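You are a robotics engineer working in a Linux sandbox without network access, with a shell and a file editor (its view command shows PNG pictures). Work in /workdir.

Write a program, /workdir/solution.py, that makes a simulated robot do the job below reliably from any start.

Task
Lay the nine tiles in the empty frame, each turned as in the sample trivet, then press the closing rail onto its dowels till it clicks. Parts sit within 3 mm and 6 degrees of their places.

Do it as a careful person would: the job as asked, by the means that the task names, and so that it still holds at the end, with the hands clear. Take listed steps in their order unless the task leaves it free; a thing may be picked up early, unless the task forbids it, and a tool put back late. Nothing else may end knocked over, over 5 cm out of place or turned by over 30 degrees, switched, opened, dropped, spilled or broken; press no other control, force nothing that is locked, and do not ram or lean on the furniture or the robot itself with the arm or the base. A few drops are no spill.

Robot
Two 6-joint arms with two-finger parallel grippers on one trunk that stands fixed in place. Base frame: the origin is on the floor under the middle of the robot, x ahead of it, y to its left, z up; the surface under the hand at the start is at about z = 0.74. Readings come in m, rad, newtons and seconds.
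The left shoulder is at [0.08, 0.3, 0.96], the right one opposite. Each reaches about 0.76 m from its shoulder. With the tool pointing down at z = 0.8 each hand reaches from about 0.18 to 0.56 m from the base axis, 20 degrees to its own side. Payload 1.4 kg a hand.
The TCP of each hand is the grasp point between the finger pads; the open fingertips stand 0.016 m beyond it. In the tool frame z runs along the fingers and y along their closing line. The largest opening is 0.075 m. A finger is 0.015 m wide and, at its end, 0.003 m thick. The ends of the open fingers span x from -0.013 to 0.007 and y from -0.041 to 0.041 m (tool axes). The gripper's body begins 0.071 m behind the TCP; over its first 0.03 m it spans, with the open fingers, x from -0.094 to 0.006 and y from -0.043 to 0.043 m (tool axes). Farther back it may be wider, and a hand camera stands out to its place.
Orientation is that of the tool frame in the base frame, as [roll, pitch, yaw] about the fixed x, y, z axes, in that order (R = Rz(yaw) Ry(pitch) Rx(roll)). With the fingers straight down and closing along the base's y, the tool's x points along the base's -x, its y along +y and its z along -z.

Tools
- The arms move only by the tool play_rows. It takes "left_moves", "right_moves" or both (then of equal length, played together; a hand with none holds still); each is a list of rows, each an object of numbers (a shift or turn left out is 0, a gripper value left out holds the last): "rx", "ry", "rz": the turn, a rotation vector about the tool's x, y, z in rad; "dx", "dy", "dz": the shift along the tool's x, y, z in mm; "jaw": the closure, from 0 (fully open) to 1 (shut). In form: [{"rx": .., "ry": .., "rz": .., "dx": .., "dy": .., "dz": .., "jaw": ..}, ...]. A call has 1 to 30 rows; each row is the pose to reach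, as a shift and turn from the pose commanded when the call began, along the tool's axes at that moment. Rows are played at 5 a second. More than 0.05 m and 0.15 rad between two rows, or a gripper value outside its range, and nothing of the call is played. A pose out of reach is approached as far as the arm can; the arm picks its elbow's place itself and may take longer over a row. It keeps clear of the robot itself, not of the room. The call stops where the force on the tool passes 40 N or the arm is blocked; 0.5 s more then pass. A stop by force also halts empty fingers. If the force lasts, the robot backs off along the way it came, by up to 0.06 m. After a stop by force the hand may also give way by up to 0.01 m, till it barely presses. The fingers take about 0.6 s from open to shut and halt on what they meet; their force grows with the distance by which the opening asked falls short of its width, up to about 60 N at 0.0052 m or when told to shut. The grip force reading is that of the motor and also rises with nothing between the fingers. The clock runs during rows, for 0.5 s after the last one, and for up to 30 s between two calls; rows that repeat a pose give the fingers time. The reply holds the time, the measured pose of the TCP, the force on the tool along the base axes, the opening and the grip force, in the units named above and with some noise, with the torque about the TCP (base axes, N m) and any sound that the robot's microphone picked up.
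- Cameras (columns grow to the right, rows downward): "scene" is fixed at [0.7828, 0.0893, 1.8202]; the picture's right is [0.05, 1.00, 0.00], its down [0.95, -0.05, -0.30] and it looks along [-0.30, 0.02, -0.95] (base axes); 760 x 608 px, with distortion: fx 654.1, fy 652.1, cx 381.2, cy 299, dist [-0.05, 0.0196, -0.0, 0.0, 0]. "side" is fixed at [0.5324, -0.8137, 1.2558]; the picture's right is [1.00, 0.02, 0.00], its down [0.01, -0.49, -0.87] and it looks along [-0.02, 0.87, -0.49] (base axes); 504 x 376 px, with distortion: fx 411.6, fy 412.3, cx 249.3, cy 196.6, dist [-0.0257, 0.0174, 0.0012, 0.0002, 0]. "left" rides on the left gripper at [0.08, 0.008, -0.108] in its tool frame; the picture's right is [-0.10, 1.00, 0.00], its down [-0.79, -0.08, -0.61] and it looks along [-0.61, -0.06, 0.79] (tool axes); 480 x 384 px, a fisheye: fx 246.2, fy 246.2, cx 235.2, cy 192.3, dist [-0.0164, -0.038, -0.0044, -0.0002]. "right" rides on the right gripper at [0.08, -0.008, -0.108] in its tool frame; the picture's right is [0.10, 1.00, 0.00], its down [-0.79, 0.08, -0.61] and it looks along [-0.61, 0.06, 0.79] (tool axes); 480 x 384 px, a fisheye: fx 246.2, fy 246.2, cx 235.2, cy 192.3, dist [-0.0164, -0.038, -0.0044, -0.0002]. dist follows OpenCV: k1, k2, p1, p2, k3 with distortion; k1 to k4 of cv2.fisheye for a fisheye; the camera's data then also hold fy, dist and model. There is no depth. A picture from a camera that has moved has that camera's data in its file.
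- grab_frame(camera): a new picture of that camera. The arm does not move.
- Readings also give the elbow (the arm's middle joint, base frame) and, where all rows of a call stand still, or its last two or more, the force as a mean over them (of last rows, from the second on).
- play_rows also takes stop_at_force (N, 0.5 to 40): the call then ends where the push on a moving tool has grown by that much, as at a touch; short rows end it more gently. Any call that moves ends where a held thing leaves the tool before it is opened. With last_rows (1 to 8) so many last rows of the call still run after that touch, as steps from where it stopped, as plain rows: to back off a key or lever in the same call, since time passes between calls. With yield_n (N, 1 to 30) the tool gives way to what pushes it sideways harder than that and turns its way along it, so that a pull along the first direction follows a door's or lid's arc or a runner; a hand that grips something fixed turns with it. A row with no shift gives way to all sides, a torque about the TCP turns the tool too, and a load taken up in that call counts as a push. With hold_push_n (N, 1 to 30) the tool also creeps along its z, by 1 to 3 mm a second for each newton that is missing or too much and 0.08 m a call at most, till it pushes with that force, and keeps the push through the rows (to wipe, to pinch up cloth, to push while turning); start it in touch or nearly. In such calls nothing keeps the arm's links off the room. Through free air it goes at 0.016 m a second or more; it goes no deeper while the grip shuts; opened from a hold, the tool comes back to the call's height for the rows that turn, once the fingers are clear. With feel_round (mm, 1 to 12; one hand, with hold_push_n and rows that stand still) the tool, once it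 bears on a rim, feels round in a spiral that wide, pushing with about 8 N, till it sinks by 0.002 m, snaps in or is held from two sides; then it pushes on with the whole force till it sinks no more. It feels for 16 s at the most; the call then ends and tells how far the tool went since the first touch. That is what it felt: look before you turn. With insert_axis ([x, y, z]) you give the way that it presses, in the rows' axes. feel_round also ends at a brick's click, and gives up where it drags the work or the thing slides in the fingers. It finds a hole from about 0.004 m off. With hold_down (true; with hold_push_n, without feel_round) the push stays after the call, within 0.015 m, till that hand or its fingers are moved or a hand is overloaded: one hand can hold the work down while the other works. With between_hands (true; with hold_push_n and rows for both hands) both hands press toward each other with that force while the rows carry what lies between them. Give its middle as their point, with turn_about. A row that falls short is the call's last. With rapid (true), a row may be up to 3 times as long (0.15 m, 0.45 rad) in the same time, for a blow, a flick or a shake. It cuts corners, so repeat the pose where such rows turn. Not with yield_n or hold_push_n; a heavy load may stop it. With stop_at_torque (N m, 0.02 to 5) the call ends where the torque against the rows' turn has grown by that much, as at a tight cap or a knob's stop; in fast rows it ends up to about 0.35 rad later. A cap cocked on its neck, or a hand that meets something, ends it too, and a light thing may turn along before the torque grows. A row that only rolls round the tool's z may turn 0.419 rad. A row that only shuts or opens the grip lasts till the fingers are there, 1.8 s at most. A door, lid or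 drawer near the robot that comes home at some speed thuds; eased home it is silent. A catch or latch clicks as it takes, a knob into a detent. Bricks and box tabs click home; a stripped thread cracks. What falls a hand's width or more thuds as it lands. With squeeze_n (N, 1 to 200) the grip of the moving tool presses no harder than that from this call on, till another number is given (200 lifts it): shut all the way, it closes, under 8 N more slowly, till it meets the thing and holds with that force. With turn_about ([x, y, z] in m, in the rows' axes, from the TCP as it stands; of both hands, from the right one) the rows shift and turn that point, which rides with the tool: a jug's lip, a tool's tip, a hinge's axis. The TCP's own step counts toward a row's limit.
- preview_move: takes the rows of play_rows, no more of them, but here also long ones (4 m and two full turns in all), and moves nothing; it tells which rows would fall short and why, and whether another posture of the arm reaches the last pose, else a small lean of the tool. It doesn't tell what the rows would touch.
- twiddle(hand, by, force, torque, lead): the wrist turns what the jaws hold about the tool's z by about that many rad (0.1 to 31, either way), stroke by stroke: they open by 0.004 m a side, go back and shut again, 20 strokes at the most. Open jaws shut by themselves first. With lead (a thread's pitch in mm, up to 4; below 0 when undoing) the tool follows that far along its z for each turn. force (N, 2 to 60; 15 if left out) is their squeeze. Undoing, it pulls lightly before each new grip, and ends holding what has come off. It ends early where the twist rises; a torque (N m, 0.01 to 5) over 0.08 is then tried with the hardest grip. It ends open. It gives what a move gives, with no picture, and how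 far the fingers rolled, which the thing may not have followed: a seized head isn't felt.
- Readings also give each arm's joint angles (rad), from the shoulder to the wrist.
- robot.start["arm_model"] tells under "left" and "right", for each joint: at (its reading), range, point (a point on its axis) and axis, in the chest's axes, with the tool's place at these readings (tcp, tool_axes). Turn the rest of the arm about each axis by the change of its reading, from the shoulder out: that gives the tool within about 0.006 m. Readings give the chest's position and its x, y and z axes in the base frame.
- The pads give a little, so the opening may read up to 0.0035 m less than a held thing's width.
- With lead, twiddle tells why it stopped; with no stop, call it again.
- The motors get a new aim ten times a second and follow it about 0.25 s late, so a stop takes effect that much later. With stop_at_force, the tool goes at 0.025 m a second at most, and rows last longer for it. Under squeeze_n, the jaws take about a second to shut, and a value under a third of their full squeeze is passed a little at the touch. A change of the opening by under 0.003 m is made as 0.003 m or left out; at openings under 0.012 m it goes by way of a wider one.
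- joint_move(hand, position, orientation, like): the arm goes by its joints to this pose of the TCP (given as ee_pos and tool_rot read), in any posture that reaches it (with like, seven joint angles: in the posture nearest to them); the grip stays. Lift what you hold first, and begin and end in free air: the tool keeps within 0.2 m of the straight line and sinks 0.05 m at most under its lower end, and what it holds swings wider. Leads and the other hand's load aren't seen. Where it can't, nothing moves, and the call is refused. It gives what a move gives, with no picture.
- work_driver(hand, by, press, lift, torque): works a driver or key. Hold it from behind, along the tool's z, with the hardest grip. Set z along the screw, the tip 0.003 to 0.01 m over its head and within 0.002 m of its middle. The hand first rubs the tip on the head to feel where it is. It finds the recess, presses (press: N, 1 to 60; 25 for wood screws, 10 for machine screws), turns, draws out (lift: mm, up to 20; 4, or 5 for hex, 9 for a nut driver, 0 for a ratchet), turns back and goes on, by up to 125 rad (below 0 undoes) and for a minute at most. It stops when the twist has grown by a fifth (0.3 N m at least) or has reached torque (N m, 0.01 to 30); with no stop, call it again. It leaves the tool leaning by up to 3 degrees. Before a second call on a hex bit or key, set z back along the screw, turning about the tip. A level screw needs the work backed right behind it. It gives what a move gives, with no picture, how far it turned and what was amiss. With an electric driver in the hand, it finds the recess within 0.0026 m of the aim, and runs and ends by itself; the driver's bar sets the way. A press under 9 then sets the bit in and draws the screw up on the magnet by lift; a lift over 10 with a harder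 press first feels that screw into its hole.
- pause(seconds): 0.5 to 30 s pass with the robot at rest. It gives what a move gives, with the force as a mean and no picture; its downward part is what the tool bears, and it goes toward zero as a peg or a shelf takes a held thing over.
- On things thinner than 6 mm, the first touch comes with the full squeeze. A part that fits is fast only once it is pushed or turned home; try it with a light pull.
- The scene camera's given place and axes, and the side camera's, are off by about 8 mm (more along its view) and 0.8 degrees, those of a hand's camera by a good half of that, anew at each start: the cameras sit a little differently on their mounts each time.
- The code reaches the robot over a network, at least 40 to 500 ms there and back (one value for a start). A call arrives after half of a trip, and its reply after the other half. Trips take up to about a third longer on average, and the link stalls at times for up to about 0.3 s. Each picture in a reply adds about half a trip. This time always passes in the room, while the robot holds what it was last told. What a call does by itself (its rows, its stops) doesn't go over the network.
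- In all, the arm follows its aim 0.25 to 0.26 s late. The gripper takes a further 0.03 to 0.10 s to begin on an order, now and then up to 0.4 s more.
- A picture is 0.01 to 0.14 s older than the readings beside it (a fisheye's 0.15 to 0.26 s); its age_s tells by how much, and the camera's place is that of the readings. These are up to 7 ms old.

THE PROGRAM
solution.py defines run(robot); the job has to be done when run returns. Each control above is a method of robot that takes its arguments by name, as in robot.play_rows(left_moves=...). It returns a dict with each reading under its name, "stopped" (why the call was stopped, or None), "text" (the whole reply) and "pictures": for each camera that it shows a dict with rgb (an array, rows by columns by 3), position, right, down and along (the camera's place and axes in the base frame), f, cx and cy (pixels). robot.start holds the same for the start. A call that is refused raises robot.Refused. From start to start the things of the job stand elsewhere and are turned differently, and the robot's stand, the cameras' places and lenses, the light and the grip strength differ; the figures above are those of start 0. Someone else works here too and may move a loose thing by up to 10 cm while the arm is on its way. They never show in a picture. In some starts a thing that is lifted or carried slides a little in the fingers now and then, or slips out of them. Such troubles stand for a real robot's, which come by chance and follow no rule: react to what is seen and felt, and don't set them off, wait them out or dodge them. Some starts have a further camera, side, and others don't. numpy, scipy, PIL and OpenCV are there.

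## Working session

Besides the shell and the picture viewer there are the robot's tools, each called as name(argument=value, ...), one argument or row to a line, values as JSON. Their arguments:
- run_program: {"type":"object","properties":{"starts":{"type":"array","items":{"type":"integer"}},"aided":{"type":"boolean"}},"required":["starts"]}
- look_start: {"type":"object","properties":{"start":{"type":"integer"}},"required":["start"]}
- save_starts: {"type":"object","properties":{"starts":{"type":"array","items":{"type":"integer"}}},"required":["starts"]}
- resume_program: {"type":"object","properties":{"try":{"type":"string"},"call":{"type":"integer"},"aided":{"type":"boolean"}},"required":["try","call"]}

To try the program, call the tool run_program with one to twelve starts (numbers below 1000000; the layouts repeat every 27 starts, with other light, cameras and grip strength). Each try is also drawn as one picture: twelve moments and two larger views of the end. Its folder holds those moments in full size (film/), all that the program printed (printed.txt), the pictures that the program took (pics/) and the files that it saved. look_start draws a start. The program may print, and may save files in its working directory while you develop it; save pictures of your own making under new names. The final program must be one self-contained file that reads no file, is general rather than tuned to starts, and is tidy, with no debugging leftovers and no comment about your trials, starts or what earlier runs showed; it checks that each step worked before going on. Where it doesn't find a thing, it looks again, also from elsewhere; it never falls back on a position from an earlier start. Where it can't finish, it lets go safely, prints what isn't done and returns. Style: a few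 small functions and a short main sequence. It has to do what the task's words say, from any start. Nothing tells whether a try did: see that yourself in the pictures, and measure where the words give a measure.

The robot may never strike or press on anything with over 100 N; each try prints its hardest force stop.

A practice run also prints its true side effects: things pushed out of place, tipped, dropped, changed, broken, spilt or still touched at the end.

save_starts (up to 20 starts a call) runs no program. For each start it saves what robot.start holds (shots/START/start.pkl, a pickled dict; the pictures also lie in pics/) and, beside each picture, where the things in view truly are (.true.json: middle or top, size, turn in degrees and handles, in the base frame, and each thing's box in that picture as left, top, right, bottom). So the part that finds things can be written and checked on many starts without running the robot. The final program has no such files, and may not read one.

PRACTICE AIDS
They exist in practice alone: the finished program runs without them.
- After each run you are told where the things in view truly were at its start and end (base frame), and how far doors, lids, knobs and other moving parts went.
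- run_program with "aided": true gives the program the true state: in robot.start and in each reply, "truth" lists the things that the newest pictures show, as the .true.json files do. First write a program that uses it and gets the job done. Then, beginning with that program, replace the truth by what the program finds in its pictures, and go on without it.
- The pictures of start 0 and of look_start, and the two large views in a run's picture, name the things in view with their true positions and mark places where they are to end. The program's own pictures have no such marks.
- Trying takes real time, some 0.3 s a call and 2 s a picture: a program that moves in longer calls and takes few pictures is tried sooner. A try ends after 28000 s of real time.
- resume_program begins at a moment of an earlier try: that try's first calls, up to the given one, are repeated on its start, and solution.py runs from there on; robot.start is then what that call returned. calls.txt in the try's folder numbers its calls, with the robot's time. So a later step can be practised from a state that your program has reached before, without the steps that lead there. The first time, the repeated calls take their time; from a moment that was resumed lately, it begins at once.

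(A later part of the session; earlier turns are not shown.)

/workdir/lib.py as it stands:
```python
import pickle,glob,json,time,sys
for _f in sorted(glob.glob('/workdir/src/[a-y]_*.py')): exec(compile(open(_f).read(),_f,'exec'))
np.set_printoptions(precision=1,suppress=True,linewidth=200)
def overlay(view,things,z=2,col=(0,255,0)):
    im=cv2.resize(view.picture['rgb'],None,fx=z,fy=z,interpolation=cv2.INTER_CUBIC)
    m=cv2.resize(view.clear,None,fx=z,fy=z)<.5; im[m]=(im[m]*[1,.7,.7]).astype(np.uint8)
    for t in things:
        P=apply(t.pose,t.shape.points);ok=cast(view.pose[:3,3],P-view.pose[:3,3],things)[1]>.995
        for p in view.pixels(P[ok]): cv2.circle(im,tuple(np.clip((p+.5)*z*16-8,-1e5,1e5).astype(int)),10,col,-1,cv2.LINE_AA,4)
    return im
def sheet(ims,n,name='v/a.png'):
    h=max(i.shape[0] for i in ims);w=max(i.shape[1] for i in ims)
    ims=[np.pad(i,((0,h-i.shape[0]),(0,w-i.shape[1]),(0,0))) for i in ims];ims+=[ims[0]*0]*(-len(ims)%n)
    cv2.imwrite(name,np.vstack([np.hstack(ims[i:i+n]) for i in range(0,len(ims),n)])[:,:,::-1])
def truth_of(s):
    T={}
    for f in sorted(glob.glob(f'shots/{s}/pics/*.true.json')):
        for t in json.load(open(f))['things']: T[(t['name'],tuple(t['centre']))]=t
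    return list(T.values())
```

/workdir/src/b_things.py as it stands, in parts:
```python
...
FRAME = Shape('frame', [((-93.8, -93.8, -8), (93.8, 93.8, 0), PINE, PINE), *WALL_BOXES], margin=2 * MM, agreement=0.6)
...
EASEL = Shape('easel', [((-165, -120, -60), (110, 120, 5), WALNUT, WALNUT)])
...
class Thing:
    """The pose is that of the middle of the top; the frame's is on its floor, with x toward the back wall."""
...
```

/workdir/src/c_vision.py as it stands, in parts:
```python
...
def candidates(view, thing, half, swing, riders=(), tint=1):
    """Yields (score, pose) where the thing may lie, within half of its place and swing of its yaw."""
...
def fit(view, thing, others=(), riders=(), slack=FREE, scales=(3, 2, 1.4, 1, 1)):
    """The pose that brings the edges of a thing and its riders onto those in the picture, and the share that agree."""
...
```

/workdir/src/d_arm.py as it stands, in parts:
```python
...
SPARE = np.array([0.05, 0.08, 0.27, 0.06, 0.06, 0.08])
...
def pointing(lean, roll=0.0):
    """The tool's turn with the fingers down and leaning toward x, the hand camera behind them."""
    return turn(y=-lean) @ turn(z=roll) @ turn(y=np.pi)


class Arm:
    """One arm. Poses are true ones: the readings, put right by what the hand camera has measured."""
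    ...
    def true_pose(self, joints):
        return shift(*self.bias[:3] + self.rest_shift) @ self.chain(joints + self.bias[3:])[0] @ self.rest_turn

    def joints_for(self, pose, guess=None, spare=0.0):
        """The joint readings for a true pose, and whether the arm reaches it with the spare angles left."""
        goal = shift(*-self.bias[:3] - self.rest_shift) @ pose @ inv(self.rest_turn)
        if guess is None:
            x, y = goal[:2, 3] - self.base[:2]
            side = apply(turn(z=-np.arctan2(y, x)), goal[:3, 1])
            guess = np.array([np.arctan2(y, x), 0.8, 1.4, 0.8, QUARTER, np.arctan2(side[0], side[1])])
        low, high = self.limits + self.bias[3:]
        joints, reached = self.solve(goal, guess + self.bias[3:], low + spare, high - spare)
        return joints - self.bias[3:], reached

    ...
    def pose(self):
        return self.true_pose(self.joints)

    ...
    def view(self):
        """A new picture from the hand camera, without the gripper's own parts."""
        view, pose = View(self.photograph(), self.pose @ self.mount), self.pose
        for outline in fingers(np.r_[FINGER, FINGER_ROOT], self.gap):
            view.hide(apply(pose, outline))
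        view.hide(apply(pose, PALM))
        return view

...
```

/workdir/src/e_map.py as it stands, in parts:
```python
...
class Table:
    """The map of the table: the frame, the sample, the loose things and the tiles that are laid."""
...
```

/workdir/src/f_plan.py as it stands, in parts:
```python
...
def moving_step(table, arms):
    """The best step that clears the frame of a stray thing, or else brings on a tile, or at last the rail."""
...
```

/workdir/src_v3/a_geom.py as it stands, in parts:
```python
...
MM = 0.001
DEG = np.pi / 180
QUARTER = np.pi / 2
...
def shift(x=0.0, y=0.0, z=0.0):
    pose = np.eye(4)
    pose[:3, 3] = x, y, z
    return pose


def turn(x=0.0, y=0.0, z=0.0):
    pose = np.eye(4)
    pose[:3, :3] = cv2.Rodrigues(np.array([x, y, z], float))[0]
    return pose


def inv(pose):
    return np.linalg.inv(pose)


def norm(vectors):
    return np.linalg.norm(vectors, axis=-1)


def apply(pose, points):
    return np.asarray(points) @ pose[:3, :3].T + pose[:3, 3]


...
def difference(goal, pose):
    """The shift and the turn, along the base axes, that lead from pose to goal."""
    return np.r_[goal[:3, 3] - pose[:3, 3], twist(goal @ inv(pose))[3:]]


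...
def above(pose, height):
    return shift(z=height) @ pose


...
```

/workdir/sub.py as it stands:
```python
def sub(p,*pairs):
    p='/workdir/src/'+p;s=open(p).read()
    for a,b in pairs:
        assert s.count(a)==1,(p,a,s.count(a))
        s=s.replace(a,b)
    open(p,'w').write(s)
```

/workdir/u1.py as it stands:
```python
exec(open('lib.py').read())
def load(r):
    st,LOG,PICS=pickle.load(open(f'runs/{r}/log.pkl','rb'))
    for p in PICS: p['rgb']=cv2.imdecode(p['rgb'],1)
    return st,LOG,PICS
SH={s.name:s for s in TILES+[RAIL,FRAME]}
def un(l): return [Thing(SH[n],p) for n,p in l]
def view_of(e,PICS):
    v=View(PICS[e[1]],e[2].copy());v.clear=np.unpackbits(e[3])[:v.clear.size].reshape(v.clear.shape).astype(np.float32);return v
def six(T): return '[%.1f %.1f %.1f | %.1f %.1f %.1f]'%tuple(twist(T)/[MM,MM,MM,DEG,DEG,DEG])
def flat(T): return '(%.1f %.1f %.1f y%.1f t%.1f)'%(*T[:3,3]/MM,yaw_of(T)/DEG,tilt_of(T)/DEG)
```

```bash
cd /workdir; for s in 31 38 41 42; do echo == $s; grep -n -B8 "does not reach" runs/017_start$s/printed.txt | cut -c1-200 | head -24; done; grep -h "^ *[0-9]* bias" runs/017*/printed.txt
```

```text
== 31
36-   99    tile (50.6 -44.4 11.0 y-90.5 t0.0) tips [ 44.3 -43.8  51.7]
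37-   99 STATE at call 47
38-  109 MAP frame (474.5 -50.3 750.0 y0.6 t0.0) missing [1, 0, 0, 0] call 50
39-  109 STEP put_down left blue tile (555.7 116.1 751.0 y172.4 t0.0) lean 30 -> None (300.0 0.0 751.0 y90.1 t0.0)
40-  122     p19 blue tile ag 1.00 [1.7 -0.4 -6.1 | 0.2 0.2 -0.5]
41-  124     p20 blue tile ag 0.92 [0.4 2.0 0.4 | -0.2 -0.2 -0.3]
42-  132     p21 blue tile ag 0.82 [-1.0 -0.0 1.3 | -0.1 -0.0 0.6]
43-  132    grip (14.0 -0.1 -5.8 y178.9 t150.0) gap 49.0 F 26.1
44:Trying again: the left arm does not reach a place.
--
369-  864 STEP put_down right yellow tile (642.8 -360.4 751.0 y-108.4 t0.0) lean 30 -> None (300.0 -180.0 751.0 y0.1 t0.0)
370-  875     p126 yellow tile ag 0.95 [11.1 5.3 -2.9 | 1.0 -0.7 0.7]
371-  878     p127 yellow tile ag 0.95 [2.4 1.4 0.5 | -0.1 -0.1 -0.5]
372-  885     p128 yellow tile ag 0.82 [0.1 -1.3 1.3 | -1.0 0.0 0.3]
373-  885    grip (-0.1 -11.6 -6.0 y89.7 t149.0) gap 49.0 F 30.4
374-  897 STATE at call 436
375-  904 MAP frame (468.8 -56.1 750.0 y1.3 t0.0) missing [0, 0, 0, 0] call 438
376-  904 STEP lay_tile left yellow tile (298.7 -181.4 751.0 y0.1 t0.0) lean 38 -> (-1, 0) (-77.3 0.0 11.0 y90.0 t0.0)
377:Trying again: the left arm does not reach a place.
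== 38
362-  660    tile (-48.8 51.2 11.0 y89.8 t0.0) (-48.9 -51.3 11.0 y180.0 t0.0) tips [-46.9  -0.7  47.7]
363-  660 STATE at call 362
364-  667 MAP frame (526.3 -90.2 750.0 y0.0 t0.0) missing [0, 0, 0, 0] call 364
365-  667 STEP put_down left yellow tile (540.1 319.6 751.0 y-88.8 t0.0) lean 20 -> None (320.0 0.0 751.0 y-179.9 t0.0)
366-  679     p114 yellow tile ag 0.94 [-0.5 -5.1 -6.1 | 0.2 0.5 -0.2]
367-  682     p115 yellow tile ag 0.93 [-0.3 -0.5 0.1 | -0.0 0.1 0.2]
368-  688     p116 yellow tile ag 0.86 [0.5 0.8 1.4 | 0.0 -0.2 0.0]
369-  688    grip (-0.6 -13.8 -6.6 y91.3 t160.0) gap 49.1 F 29.4
370:Trying again: the left arm does not reach a place.
== 41
65-  202     p30 blue tile ag 0.89 [0.0 0.0 0.0 | 0.0 -0.2 -0.1]
66-  202    grip (-11.9 -0.1 -6.5 y-2.5 t160.6) gap 49.2 F 31.0
67-  202     p30 frame ag 0.91 [0.6 -1.8 -0.3 | -0.1 -0.0 -0.2]
68-  202    held vs goal [-0.7  2.3  1.8  0.1 -0.4  0.3]
69-  206     p31 blue tile ag 0.87 [0.0 0.0 -0.0 | -0.1 -0.0 0.0]
70-  206    grip (-11.9 -0.1 -6.5 y-2.3 t160.6) gap 49.2 F 31.1
71-  206     p31 frame ag 0.92 [1.0 0.1 0.5 | 0.1 -0.1 -0.1]
72-  206    held vs goal [-0.8  1.4  0.2 -0.2 -0.3  0.2]
73:Trying again: the right arm does not reach a place.
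== 42
310-  537     p104 blue tile ag 0.85 [-0.4 1.3 1.2 | 0.2 -0.4 -0.1]
311-  545 STATE at call 319
312-  552 MAP frame (476.6 66.8 750.0 y0.5 t0.0) missing [0, 0, 0, 0] call 321
313-  552 STEP put_down left blue tile (589.8 364.6 751.0 y-170.7 t0.0) lean 20 -> None (300.0 200.0 751.0 y90.1 t0.0)
314-  564     p106 blue tile ag 0.93 [-0.1 -2.2 -1.1 | -0.6 0.1 -0.5]
315-  566     p107 blue tile ag 0.89 [-0.4 0.3 -0.0 | -0.1 0.0 -0.2]
316-  573     p108 blue tile ag 0.88 [-0.9 -0.0 2.0 | -0.1 0.2 0.5]
317-  573    grip (13.9 -0.1 -7.2 y178.8 t160.2) gap 49.3 F 25.3
318:Trying again: the left arm does not reach a place.
   28 bias [-3.8 -9.3  0.3] [-0.2 -0.1  0.1 -0.2  1.4  0.1]
   45 bias [ 10.8 -10.4  -0.2] [0.  0.3 0.1 1.9 1.1 0.5]
   31 bias [-6.6 -5.2 -0.1] [ 0.3 -0.1  0.1 -0.  -0.6 -2.8]
   50 bias [-6.9 -4.  -0.2] [-0.   0.1  0.2  0.9  1.9  1.3]
   32 bias [-1.5 -0.8 -0.1] [ 0.1 -0.1 -0.1 -0.9  0.3 -0.1]
   28 bias [-23.1  -2.2   0. ] [ 0.4 -0.3  0.1 -1.6  3.2 -0.1]
   45 bias [-15.6  -8.2  -0.8] [ 1.  -0.2  0.  -1.4  1.9 -5.2]
   30 bias [ 9.6 -4.  -0.1] [-0.1  0.1 -0.1 -0.2  1.1 -0.5]
   49 bias [-1.  -5.9 -0.1] [-0.1 -0.1 -0.  -0.4  1.1  0.9]
   35 bias [-14.6   1.7  -0.1] [ 0.  -0.5 -0.1 -2.6  0.8  2.1]
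   58 bias [-6.5  3.9 -0.7] [ 0.2 -0.1  0.1 -0.8 -0.3 -2.3]
   28 bias [0.3 3.3 0.5] [-0.4  0.   0.1  1.7 -1.8  4.5]
   49 bias [-4.3  7.8 -0.2] [-0.2  0.   0.2  1.1  0.7  0.6]
   27 bias [ 4.5  1.8 -0.2] [-0.2  0.2  0.1  0.9 -1.9  1.4]
   45 bias [-7.5 14.1 -0.9] [ 0.1 -0.3 -0.  -2.3 -1.4 -3.4]
   34 bias [-1.4 22.3  0.5] [ 0.7 -0.  -0.   1.2  1.1 -0.1]
   53 bias [ 1.2 22.7 -0.2] [-0.2  0.1  0.4  2.1 -0.1 -4.6]
   31 bias [ 2.2 13.9 -0.4] [0.2 0.4 0.2 1.7 1.  0. ]
   47 bias [-18.6  17.9  -0.7] [-0.3 -0.4  0.1 -2.7 -0.7  2.1]
   28 bias [-0.4  2.4 -0. ] [-0.1 -0.2 -0.1 -1.3 -1.   1.8]
   46 bias [-7.3  2.9 -1. ] [ 0.3 -0.2 -0.1 -2.8  2.1 -2. ]
   30 bias [6.9 3.6 0. ] [-0.2  0.2  0.1  1.6  0.8  1.6]
   46 bias [ 7.2  3.  -0. ] [-0.7  0.3  0.2  2.3  0.9  4.3]
```

```bash
cd /workdir; cat u3.py; cat > t19.py <<'E'
exec(open('u1.py').read())
def state(run,call):
    st,LOG,PICS=pickle.load(open(f'runs/{run}/log.pkl','rb'))
    S=pickle.load(open(f'runs/{run}/states.pkl','rb'))
    A,f,e,p,lo,la,r=pickle.loads(S[call]);arms=[]
    for d in A:
        a=Arm.__new__(Arm);a.__dict__.update(d);a.load=None;arms.append(a)
    T=lambda x:Thing(SH[x[0]],x[1])
    t=Table();t.frame=T(f);t.easel=Thing(EASEL,e);t.pattern={c:(SH[n],k) for c,(n,k) in p.items()};t.loose=[T(x) for x in lo];t.laid={c:T(x) for c,x in la.items()};t.rail=r and T(r)
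    return t,arms,LOG
if __name__=='__main__':
  for run,call in (('017_start27',178),('017_start48',66)):
    t,arms,LOG=state(run,call)
    s=moving_step(t,arms);a=s.arm
    print(s.skill.__name__,a.name,flat(s.thing.pose));print(np.round(a.limits,2),a.bias[3:]/DEG)
    for h in (45,30,15,13,0):
        g=above(s.thing.pose@s.grip,h*MM);j,ok=a.joints_for(g);j2,ok2=a.joints_for(g,spare=SPARE)
        print(h,np.round(j*100),ok,np.round(j2*100),ok2,difference(g,a.true_pose(j))[:3]/MM)
E
timeout 200 python3 t19.py
```

```text
exec(open('u1.py').read())
def setup(s):
    st=pickle.load(open(f'shots/{s}/start.pkl','rb'));T=truth_of(s)
    class R: start=st
    arms=[Arm(R,h) for h in('right','left')];tb=Table()
    for t in T:
        for sh in TILES+[RAIL]:
            if sh.name in t['name']: tb.loose.append(Thing(sh,shift(*t['centre'][:2],.7505)@turn(z=t['yaw']*DEG)))
    try: fx,fy,tb.pattern=pickle.load(open(f'shots/{s}/fp.pkl','rb'));tb.pattern={c:(SH[n],k) for c,(n,k) in tb.pattern.items()}
    except FileNotFoundError:
        c=st['pictures']['scene'];v=View(c,camera_pose(c));tb.find_frame(v)
        p,tb.pattern=read_sample(v,shift(.25,0,.12)@tb.frame.pose@turn(y=-EASEL_TILT))
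        f=tb.frame.pose;fx=.48 if f[0,3]<.512 else .53;fy=round(f[1,3]/.05)*.05
        for t in T:
            if 'frame' in t['name']: fx,fy=t['centre'][:2]
        pickle.dump((fx,fy,{c:(x.name,k) for c,(x,k) in tb.pattern.items()}),open(f'shots/{s}/fp.pkl','wb'))
    tb.frame=Thing(FRAME,shift(fx,fy,.7505));tb.easel=Thing(EASEL,shift(fx+.28,fy,.872)@turn(y=-EASEL_TILT))
    return st,arms,tb
if __name__=='__main__':
  for s in range(27):
    st,arms,tb=setup(s);out=[]
    for x in tb.loose:
        if not holds_at(tb,arms,x,x.pose):
            a=min(arms,key=lambda a:norm(x.pose[:2,3]-a.base[:2]));d=x.pose[:2,3]-a.base[:2]
            out.append('%s(%.0f,%.0f) r%.0f off%.0f'%(x.shape.name[0],*x.pose[:2,3]/MM,norm(d)/MM,wrap(yaw_of(x.pose)-np.arctan2(d[1],d[0]),QUARTER if x.shape is not RAIL else np.pi)/DEG))
    print(s,len(tb.loose),tb.frame.pose[:2,3]*1e3,out,flush=True)
lay_tile left (319.6 0.2 751.0 y180.0 t0.0)
[[-2.5 -1.5  0.5 -1.5  0.1 -2. ]
 [ 3.   2.   3.   1.5  3.1  2. ]] [1.6 1.  0.2 1.8 1.7 2.1]
45 [ 11.  46. 223. 105.  77. 201.] False [ 69.  35. 226.   1. 105. -78.] True [  49.4 -109.3  -53.1]
30 [ 11.  49. 224. 101.  77. 201.] False [ 69.  39. 227.  -5. 105. -78.] True [  49.5 -109.3  -56.9]
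15 [ 11.  53. 224.  97.  77. 201.] False [ 69.  44. 228. -12. 105. -78.] True [  49.7 -109.2  -60.6]
13 [ 11.  54. 224.  96.  77. 201.] False [ 69.  45. 228. -12. 105. -78.] True [  49.7 -109.2  -61.1]
0 [ 11.  57. 224.  93.  77. 201.] False [ 69.  50. 229. -17. 105. -78.] True [  49.9 -109.2  -64.3]
lay_tile left (326.1 -12.6 751.0 y-89.8 t0.0)
[[-2.5 -1.5  0.5 -1.5  0.1 -2. ]
 [ 3.   2.   3.   1.5  3.1  2. ]] [-0.6  0.7 -0.1  2.1  0.7  4.7]
45 [ 18.  47. 217. 106.  80. 201.] False [ 72.  41. 214.   7. 107. -82.] True [  57.4 -114.2  -50.6]
30 [ 18.  51. 218. 102.  80. 201.] False [ 72.  46. 216.   1. 107. -82.] True [  57.5 -114.2  -54.3]
15 [ 18.  54. 218.  97.  80. 201.] False [ 72.  50. 217.  -5. 107. -82.] True [  57.7 -114.2  -58.1]
13 [ 18.  55. 218.  97.  80. 201.] False [ 72.  51. 217.  -5. 107. -82.] True [  57.7 -114.2  -58.6]
0 [ 18.  58. 219.  93.  80. 201.] False [ 72.  55. 217. -10. 107. -82.] True [  57.9 -114.2  -61.9]
```

```bash
cd /workdir; cat > t20.py <<'E'
exec(open('t19.py').read().split("if __name__")[0])
t,arms,LOG=state('017_start27',178)
np.set_printoptions(precision=2)
for a in arms:
    print(a.name,a.zero,'\n',a.axes,'\n',a.limits)
    for yaw in (-.6,0,.6):
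      for b in (-.6,0,.6):
        p=shift(*a.base[:2],.8)@turn(z=b)@shift(.35)@turn(z=yaw)@pointing(.3)
        j,ok=a.joints_for(p);print(b,yaw,j,ok)
E
timeout 200 python3 t20.py
```

```text
right [-0.26  0.13  1.79  1.24  1.59 -0.25] 
 [[ 0.    0.    1.  ]
 [ 0.25  0.97  0.  ]
 [ 0.25  0.97  0.  ]
 [ 0.25  0.97  0.  ]
 [-0.97  0.25  0.01]
 [-0.02 -0.01 -1.  ]] 
 [[-2.53 -1.49  0.45 -1.49  0.08 -2.01]
 [ 2.97  2.01  3.    1.49  3.06  2.01]]
-0.6 -0.6 [-0.54  0.44  2.05  0.43  1.74  0.64] True
0 -0.6 [0.06 0.46 2.02 0.44 1.74 0.63] True
0.6 -0.6 [0.64 0.47 2.   0.44 1.74 0.62] True
-0.6 0 [-0.55  0.42  2.09  0.35  1.58  0.05] True
0 0 [0.05 0.44 2.06 0.36 1.58 0.04] True
0.6 0 [0.63 0.46 2.03 0.37 1.57 0.03] True
-0.6 0.6 [-0.56  0.43  2.07  0.39  1.41 -0.54] True
0 0.6 [ 0.04  0.45  2.04  0.41  1.41 -0.55] True
0.6 0.6 [ 0.62  0.46  2.02  0.42  1.4  -0.56] True
left [0.02 0.17 1.54 1.42 1.56 0.02] 
 [[ 0.    0.   -1.  ]
 [ 0.02  1.    0.  ]
 [ 0.02  1.    0.  ]
 [ 0.02  1.    0.  ]
 [ 1.   -0.02  0.01]
 [-0.01  0.01  1.  ]] 
 [[-2.53 -1.49  0.45 -1.49  0.08 -2.01]
 [ 2.97  2.01  3.    1.49  3.06  2.01]]
-0.6 -0.6 [ 0.6   0.37  2.13  0.33  1.37 -0.6 ] True
0 -0.6 [-0.03  0.36  2.16  0.32  1.36 -0.63] True
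0.6 -0.6 [-0.67  0.36  2.15  0.33  1.36 -0.67] True
-0.6 0 [ 0.61  0.36  2.16  0.26  1.55 -0.01] True
0 0 [-0.02  0.34  2.18  0.26  1.54 -0.04] True
0.6 0 [-0.65  0.35  2.18  0.26  1.53 -0.07] True
-0.6 0.6 [0.63 0.38 2.13 0.34 1.72 0.58] True
0 0.6 [-0.    0.36  2.16  0.32  1.72  0.55] True
0.6 0.6 [-0.64  0.36  2.16  0.31  1.71  0.52] True
```

```bash
cd /workdir; python3 - <<'E'
from sub import sub
sub('d_arm.py',("""            side = apply(turn(z=-np.arctan2(y, x)), goal[:3, 1])
            guess = np.array([np.arctan2(y, x), 0.8, 1.4, 0.8, QUARTER, np.arctan2(side[0], side[1])])
""","""            side, mirror = apply(turn(z=-np.arctan2(y, x)), goal[:3, 1]), self.axes[0, 2]
            guess = np.array([mirror * np.arctan2(y, x), 0.8, 1.4, 0.8, QUARTER, mirror * np.arctan2(*side[:2])])
"""))
E
timeout 200 python3 t19.py; cat runs/017_start34/printed.txt | cut -c1-200; cat t14.py t17.py
```

```text
lay_tile left (319.6 0.2 751.0 y180.0 t0.0)
[[-2.5 -1.5  0.5 -1.5  0.1 -2. ]
 [ 3.   2.   3.   1.5  3.1  2. ]] [1.6 1.  0.2 1.8 1.7 2.1]
45 [ 81.  45. 198.  39. 130. -75.] True [ 81.  45. 198.  39. 130. -75.] True [ 0. -0.  0.]
30 [ 81.  49. 200.  33. 130. -75.] True [ 81.  49. 200.  33. 130. -75.] True [ 0. -0.  0.]
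15 [ 81.  53. 201.  28. 130. -75.] True [ 81.  53. 201.  28. 130. -75.] True [ 0. -0.  0.]
13 [ 81.  53. 202.  27. 130. -75.] True [ 81.  53. 202.  27. 130. -75.] True [ 0. -0.  0.]
0 [ 81.  57. 202.  23. 130. -75.] True [ 81.  57. 202.  23. 130. -75.] True [ 0. -0.  0.]
lay_tile left (326.1 -12.6 751.0 y-89.8 t0.0)
[[-2.5 -1.5  0.5 -1.5  0.1 -2. ]
 [ 3.   2.   3.   1.5  3.1  2. ]] [-0.6  0.7 -0.1  2.1  0.7  4.7]
45 [ 83.  53. 185.  45. 132. -79.] True [ 83.  53. 185.  45. 132. -79.] True [ 0. -0.  0.]
30 [ 83.  56. 187.  40. 132. -79.] True [ 83.  56. 187.  40. 132. -79.] True [ 0. -0.  0.]
15 [ 83.  60. 189.  35. 132. -79.] True [ 83.  60. 189.  35. 132. -79.] True [ 0. -0.  0.]
13 [ 83.  60. 189.  34. 132. -79.] True [ 83.  60. 189.  34. 132. -79.] True [ 0. -0.  0.]
0 [ 83.  63. 190.  30. 132. -79.] True [ 83.  63. 190.  30. 132. -79.] True [ 0. -0.  0.]
   20 mount [-3.6 -3.8  0.4] 0.63
   20     p2 frame ag 0.85 [-4.0 0.5 -3.8 | -0.3 1.1 -0.2]
   25 mount [-3.6 -3.8  0.1] 0.72
   25     p4 frame ag 0.95 [-0.9 -1.6 -0.7 | 0.4 0.2 0.0]
   32 bias [-1.5 -0.8 -0.1] [ 0.1 -0.1 -0.1 -0.9  0.3 -0.1]
   40 mount [ 3.1 -4.9  5.1] 0.75
   40     p6 frame ag 0.50 NOT FOUND
   40     p6 frame ag 0.39 NOT FOUND
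   46 mount [ 2.8 -4.1  5.4] 0.61
   46     p8 frame ag 0.19 NOT FOUND
   46     p8 frame ag 0.56 NOT FOUND
   53 mount [ 3.3 -5.2  5.9] 0.72
   53     p10 frame ag 0.47 NOT FOUND
   53     p10 frame ag 0.42 NOT FOUND
   59 mount [ 2.8 -3.9  5.7] 0.73
   59     p12 frame ag 0.28 NOT FOUND
   59     p12 frame ag 0.45 NOT FOUND
Stopping: the left camera does not see the frame.
Not done: 9 of the tiles are not laid, and the rail is not seen to be home.



                                                                                                                                                                                                        
exec(open('u1.py').read())
ims=[]
for a in sys.argv[1:]:
    r,ns=a.split(':');st,LOG,PICS=load(r)
    for n in ns.split(','):
        im=cv2.resize(PICS[int(n)]['rgb'],None,fx=2,fy=2,interpolation=cv2.INTER_CUBIC);ims.append((255*(im/255)**.8).astype(np.uint8))
sheet(ims,2)
exec(open('u1.py').read())
r=sys.argv[1];st,LOG,PICS=load(r);ims=[]
for n in map(int,sys.argv[2:]):
    e=[e for e in LOG if e[0]=='locate' and e[1]==n][-1];v=view_of(e,PICS);th=un(e[4])[0];R=un(e[6])
    ims.append(overlay(v,[th,*R]))
    print(n,[(round(float(s),2),six(inv(th.pose)@p)) for s,p in itertools.islice(candidates(v,th,e[7],e[8],R),4)],flat(th.pose),flat(v.pose))
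sheet(ims,2)
```

```bash
cd /workdir; timeout 300 python3 t17.py 017_start34 6 8 10 12
```

```text
6 [(0.7, '[48.0 -44.0 0.0 | 0.0 0.0 13.0]')] (485.0 -149.7 750.0 y0.3 t0.0) (295.3 -13.4 908.9 y66.1 t116.8)
8 [(0.8, '[52.0 -44.0 0.0 | -0.0 0.0 0.0]')] (485.0 -149.7 750.0 y0.3 t0.0) (291.2 -78.1 935.1 y106.2 t130.7)
10 [(0.71, '[72.0 -112.0 0.0 | 0.0 0.0 4.3]')] (485.0 -149.7 750.0 y0.3 t0.0) (283.0 65.0 911.2 y43.0 t119.7)
12 [(0.74, '[60.0 -72.0 0.0 | 0.0 0.0 4.3]')] (485.0 -149.7 750.0 y0.3 t0.0) (293.8 -73.9 902.8 y89.1 t113.9)
```

View /workdir/v/a.png

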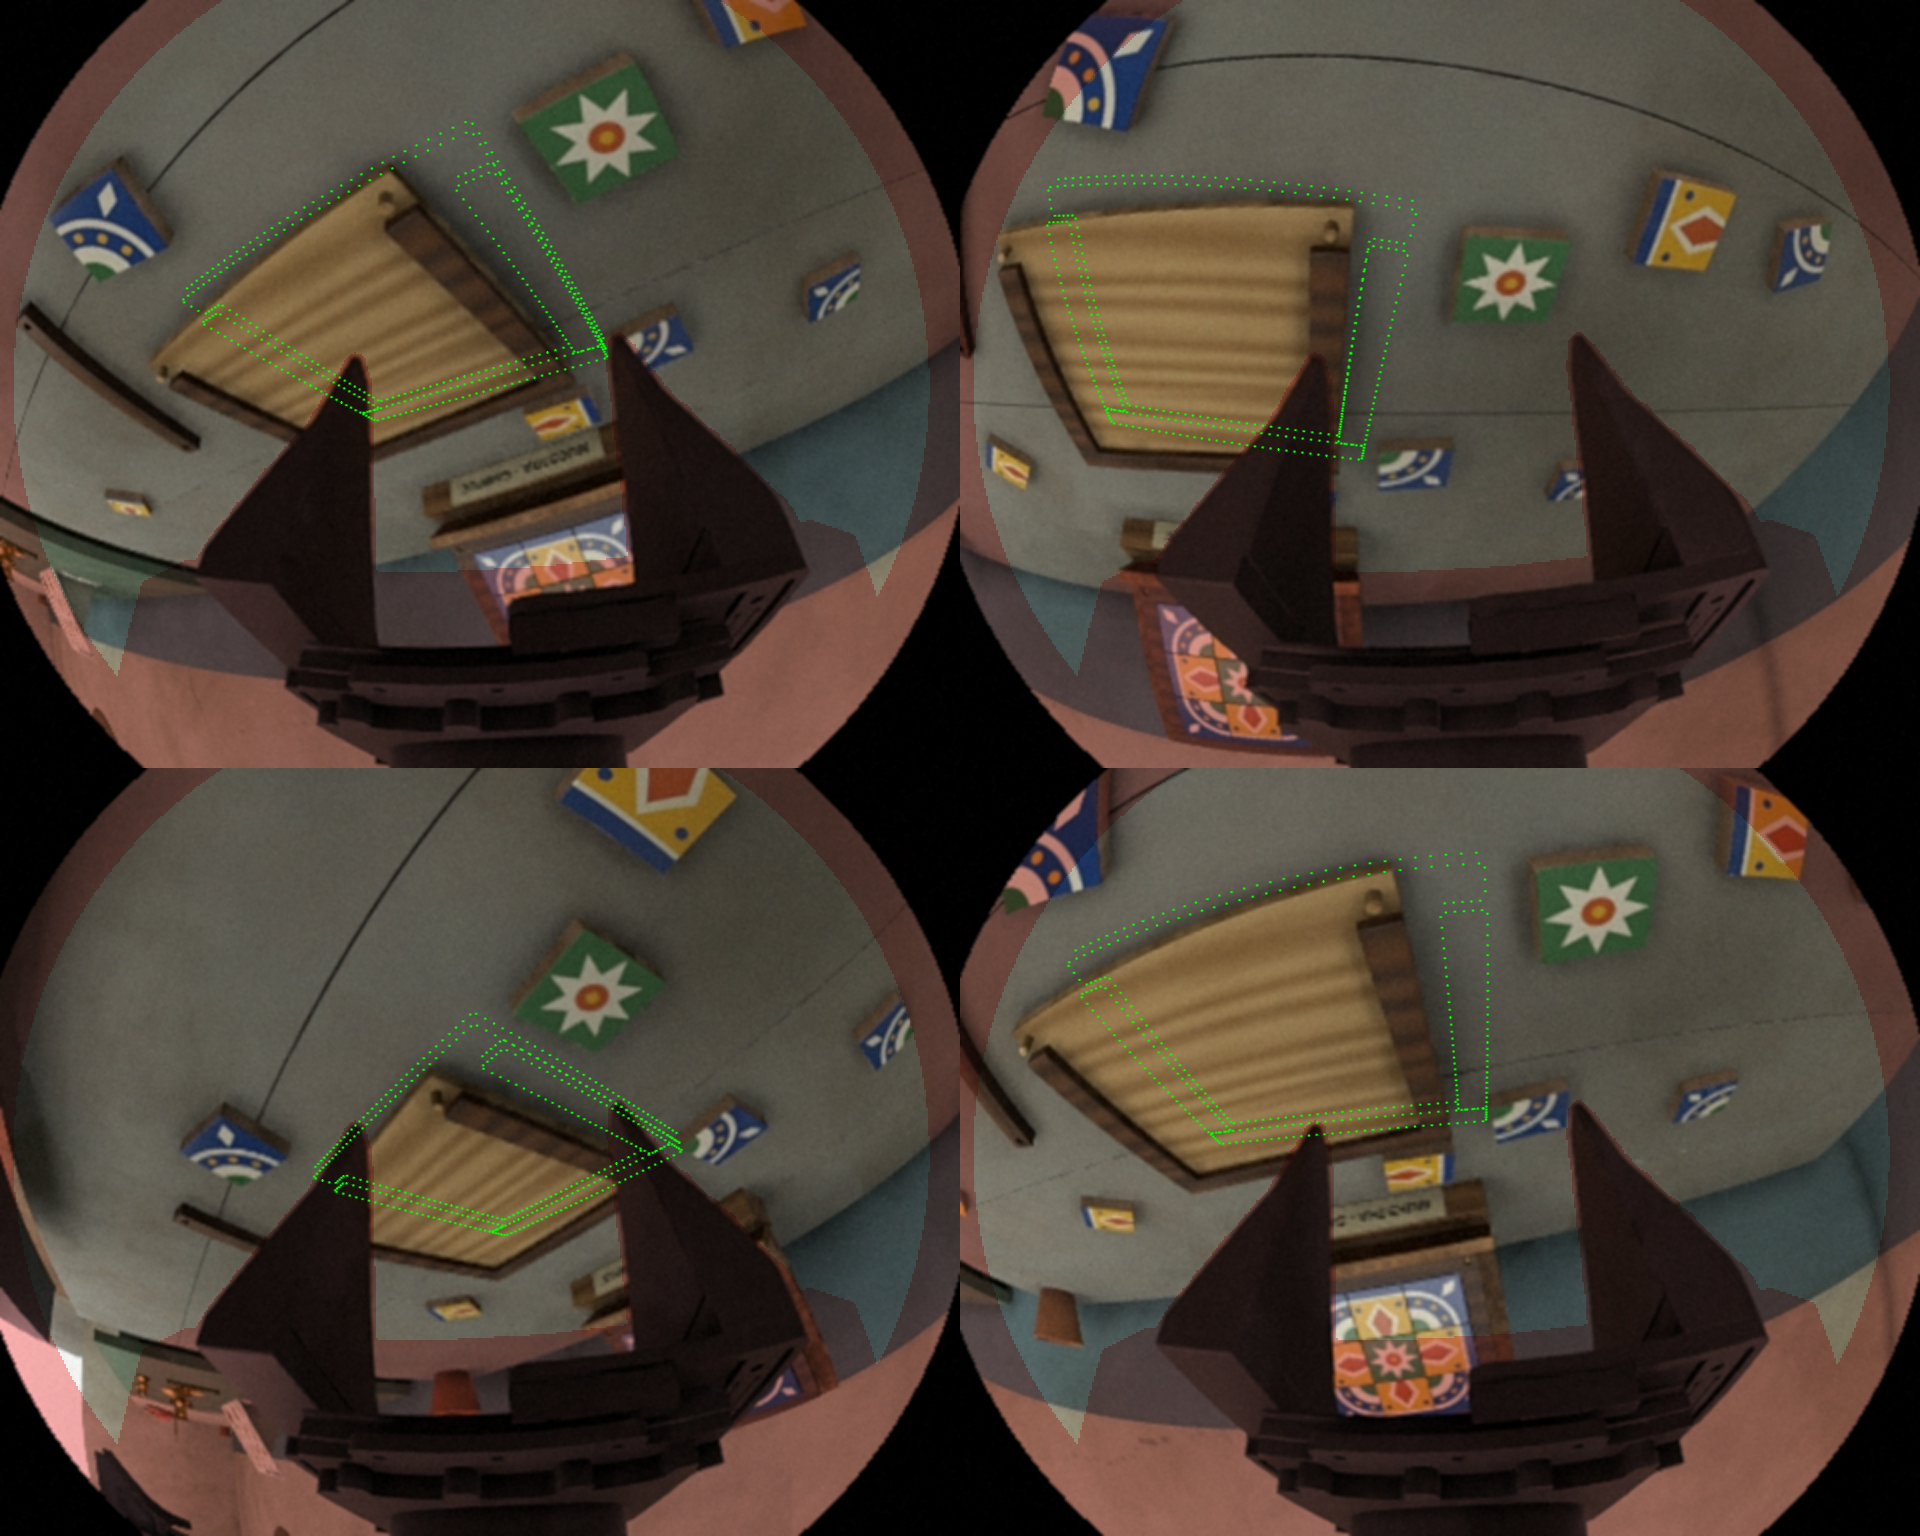

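```bash
cd /workdir; cat t16.py; cat > t21.py <<'E'
exec(open('u1.py').read())
st,LOG,PICS=load('017_start34')
def swung(view,pose,guess):
    eye=view.pose[:3,3]
    one,other=((p[:3,3]-eye)/norm(p[:3,3]-eye) for p in (pose,guess))
    return shift(*eye)@turn(*np.cross(one,other))@shift(*-eye)@pose
for n in (6,8,10,12):
    e=[e for e in LOG if e[0]=='locate' and e[1]==n][-1];v=view_of(e,PICS);th=un(e[4])[0]
    for s,g in itertools.islice(candidates(v,th,e[7],e[8]),3):
        for name,g2 in (('flat',g),('swung',swung(v,th.pose,g))):
            p,a=fit(v,Thing(FRAME,g2));print(n,name,'%.2f'%a,six(inv(th.pose)@p))
E
timeout 300 python3 t21.py
```

```text
exec(open('u1.py').read())
name=sys.argv[1]
for r in sys.argv[2:]:
    st,LOG,PICS=load(r);n=0;t0=time.time();A=[]
    for e in LOG:
        if e[0]=='locate' and name in e[4][0][0] and e[1]<230:
            v=view_of(e,PICS);th=un(e[4])[0];n+=1
            p=locate(v,th,un(e[5]),un(e[6]),e[7],e[8],e[9])
            ag=0 if p is None else fit(v,Thing(th.shape,p),un(e[5]),[t.moved(p@inv(th.pose)) for t in un(e[6])],e[9],(1,))[1]
            A.append(ag)
            if (p is None)!=(e[10] is None) or p is None or norm((inv(p)@e[10])[:3,3])>(4 if name!='frame' else 6)*MM or ag<.45:
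                print(r,e[1],'old %.2f'%e[11],e[10] is not None and six(inv(th.pose)@e[10]),'new %.2f'%ag,p is not None and six(inv(th.pose)@p))
    print(r,n,'%.2f s each'%((time.time()-t0)/max(n,1)),np.percentile(A,[5,25,50,75]).round(2)*100 if A else '')
6 flat 0.39 [32.6 -29.5 18.5 | -7.7 5.5 -0.6]
6 swung 0.71 [-3.1 -25.8 25.5 | -6.6 -1.4 2.5]
8 flat 0.56 [44.3 -26.4 10.8 | -9.5 4.6 -3.5]
8 swung 0.83 [4.1 -19.6 21.7 | -5.8 -2.0 3.4]
10 flat 0.42 [74.0 -104.5 -2.6 | -5.8 -1.4 0.7]
10 swung 0.87 [-2.7 -20.1 29.2 | -6.1 -0.8 2.4]
12 flat 0.45 [43.1 -40.6 11.1 | -9.6 2.8 -3.5]
12 swung 0.65 [-2.9 -26.1 23.8 | -6.8 -1.5 2.6]
```

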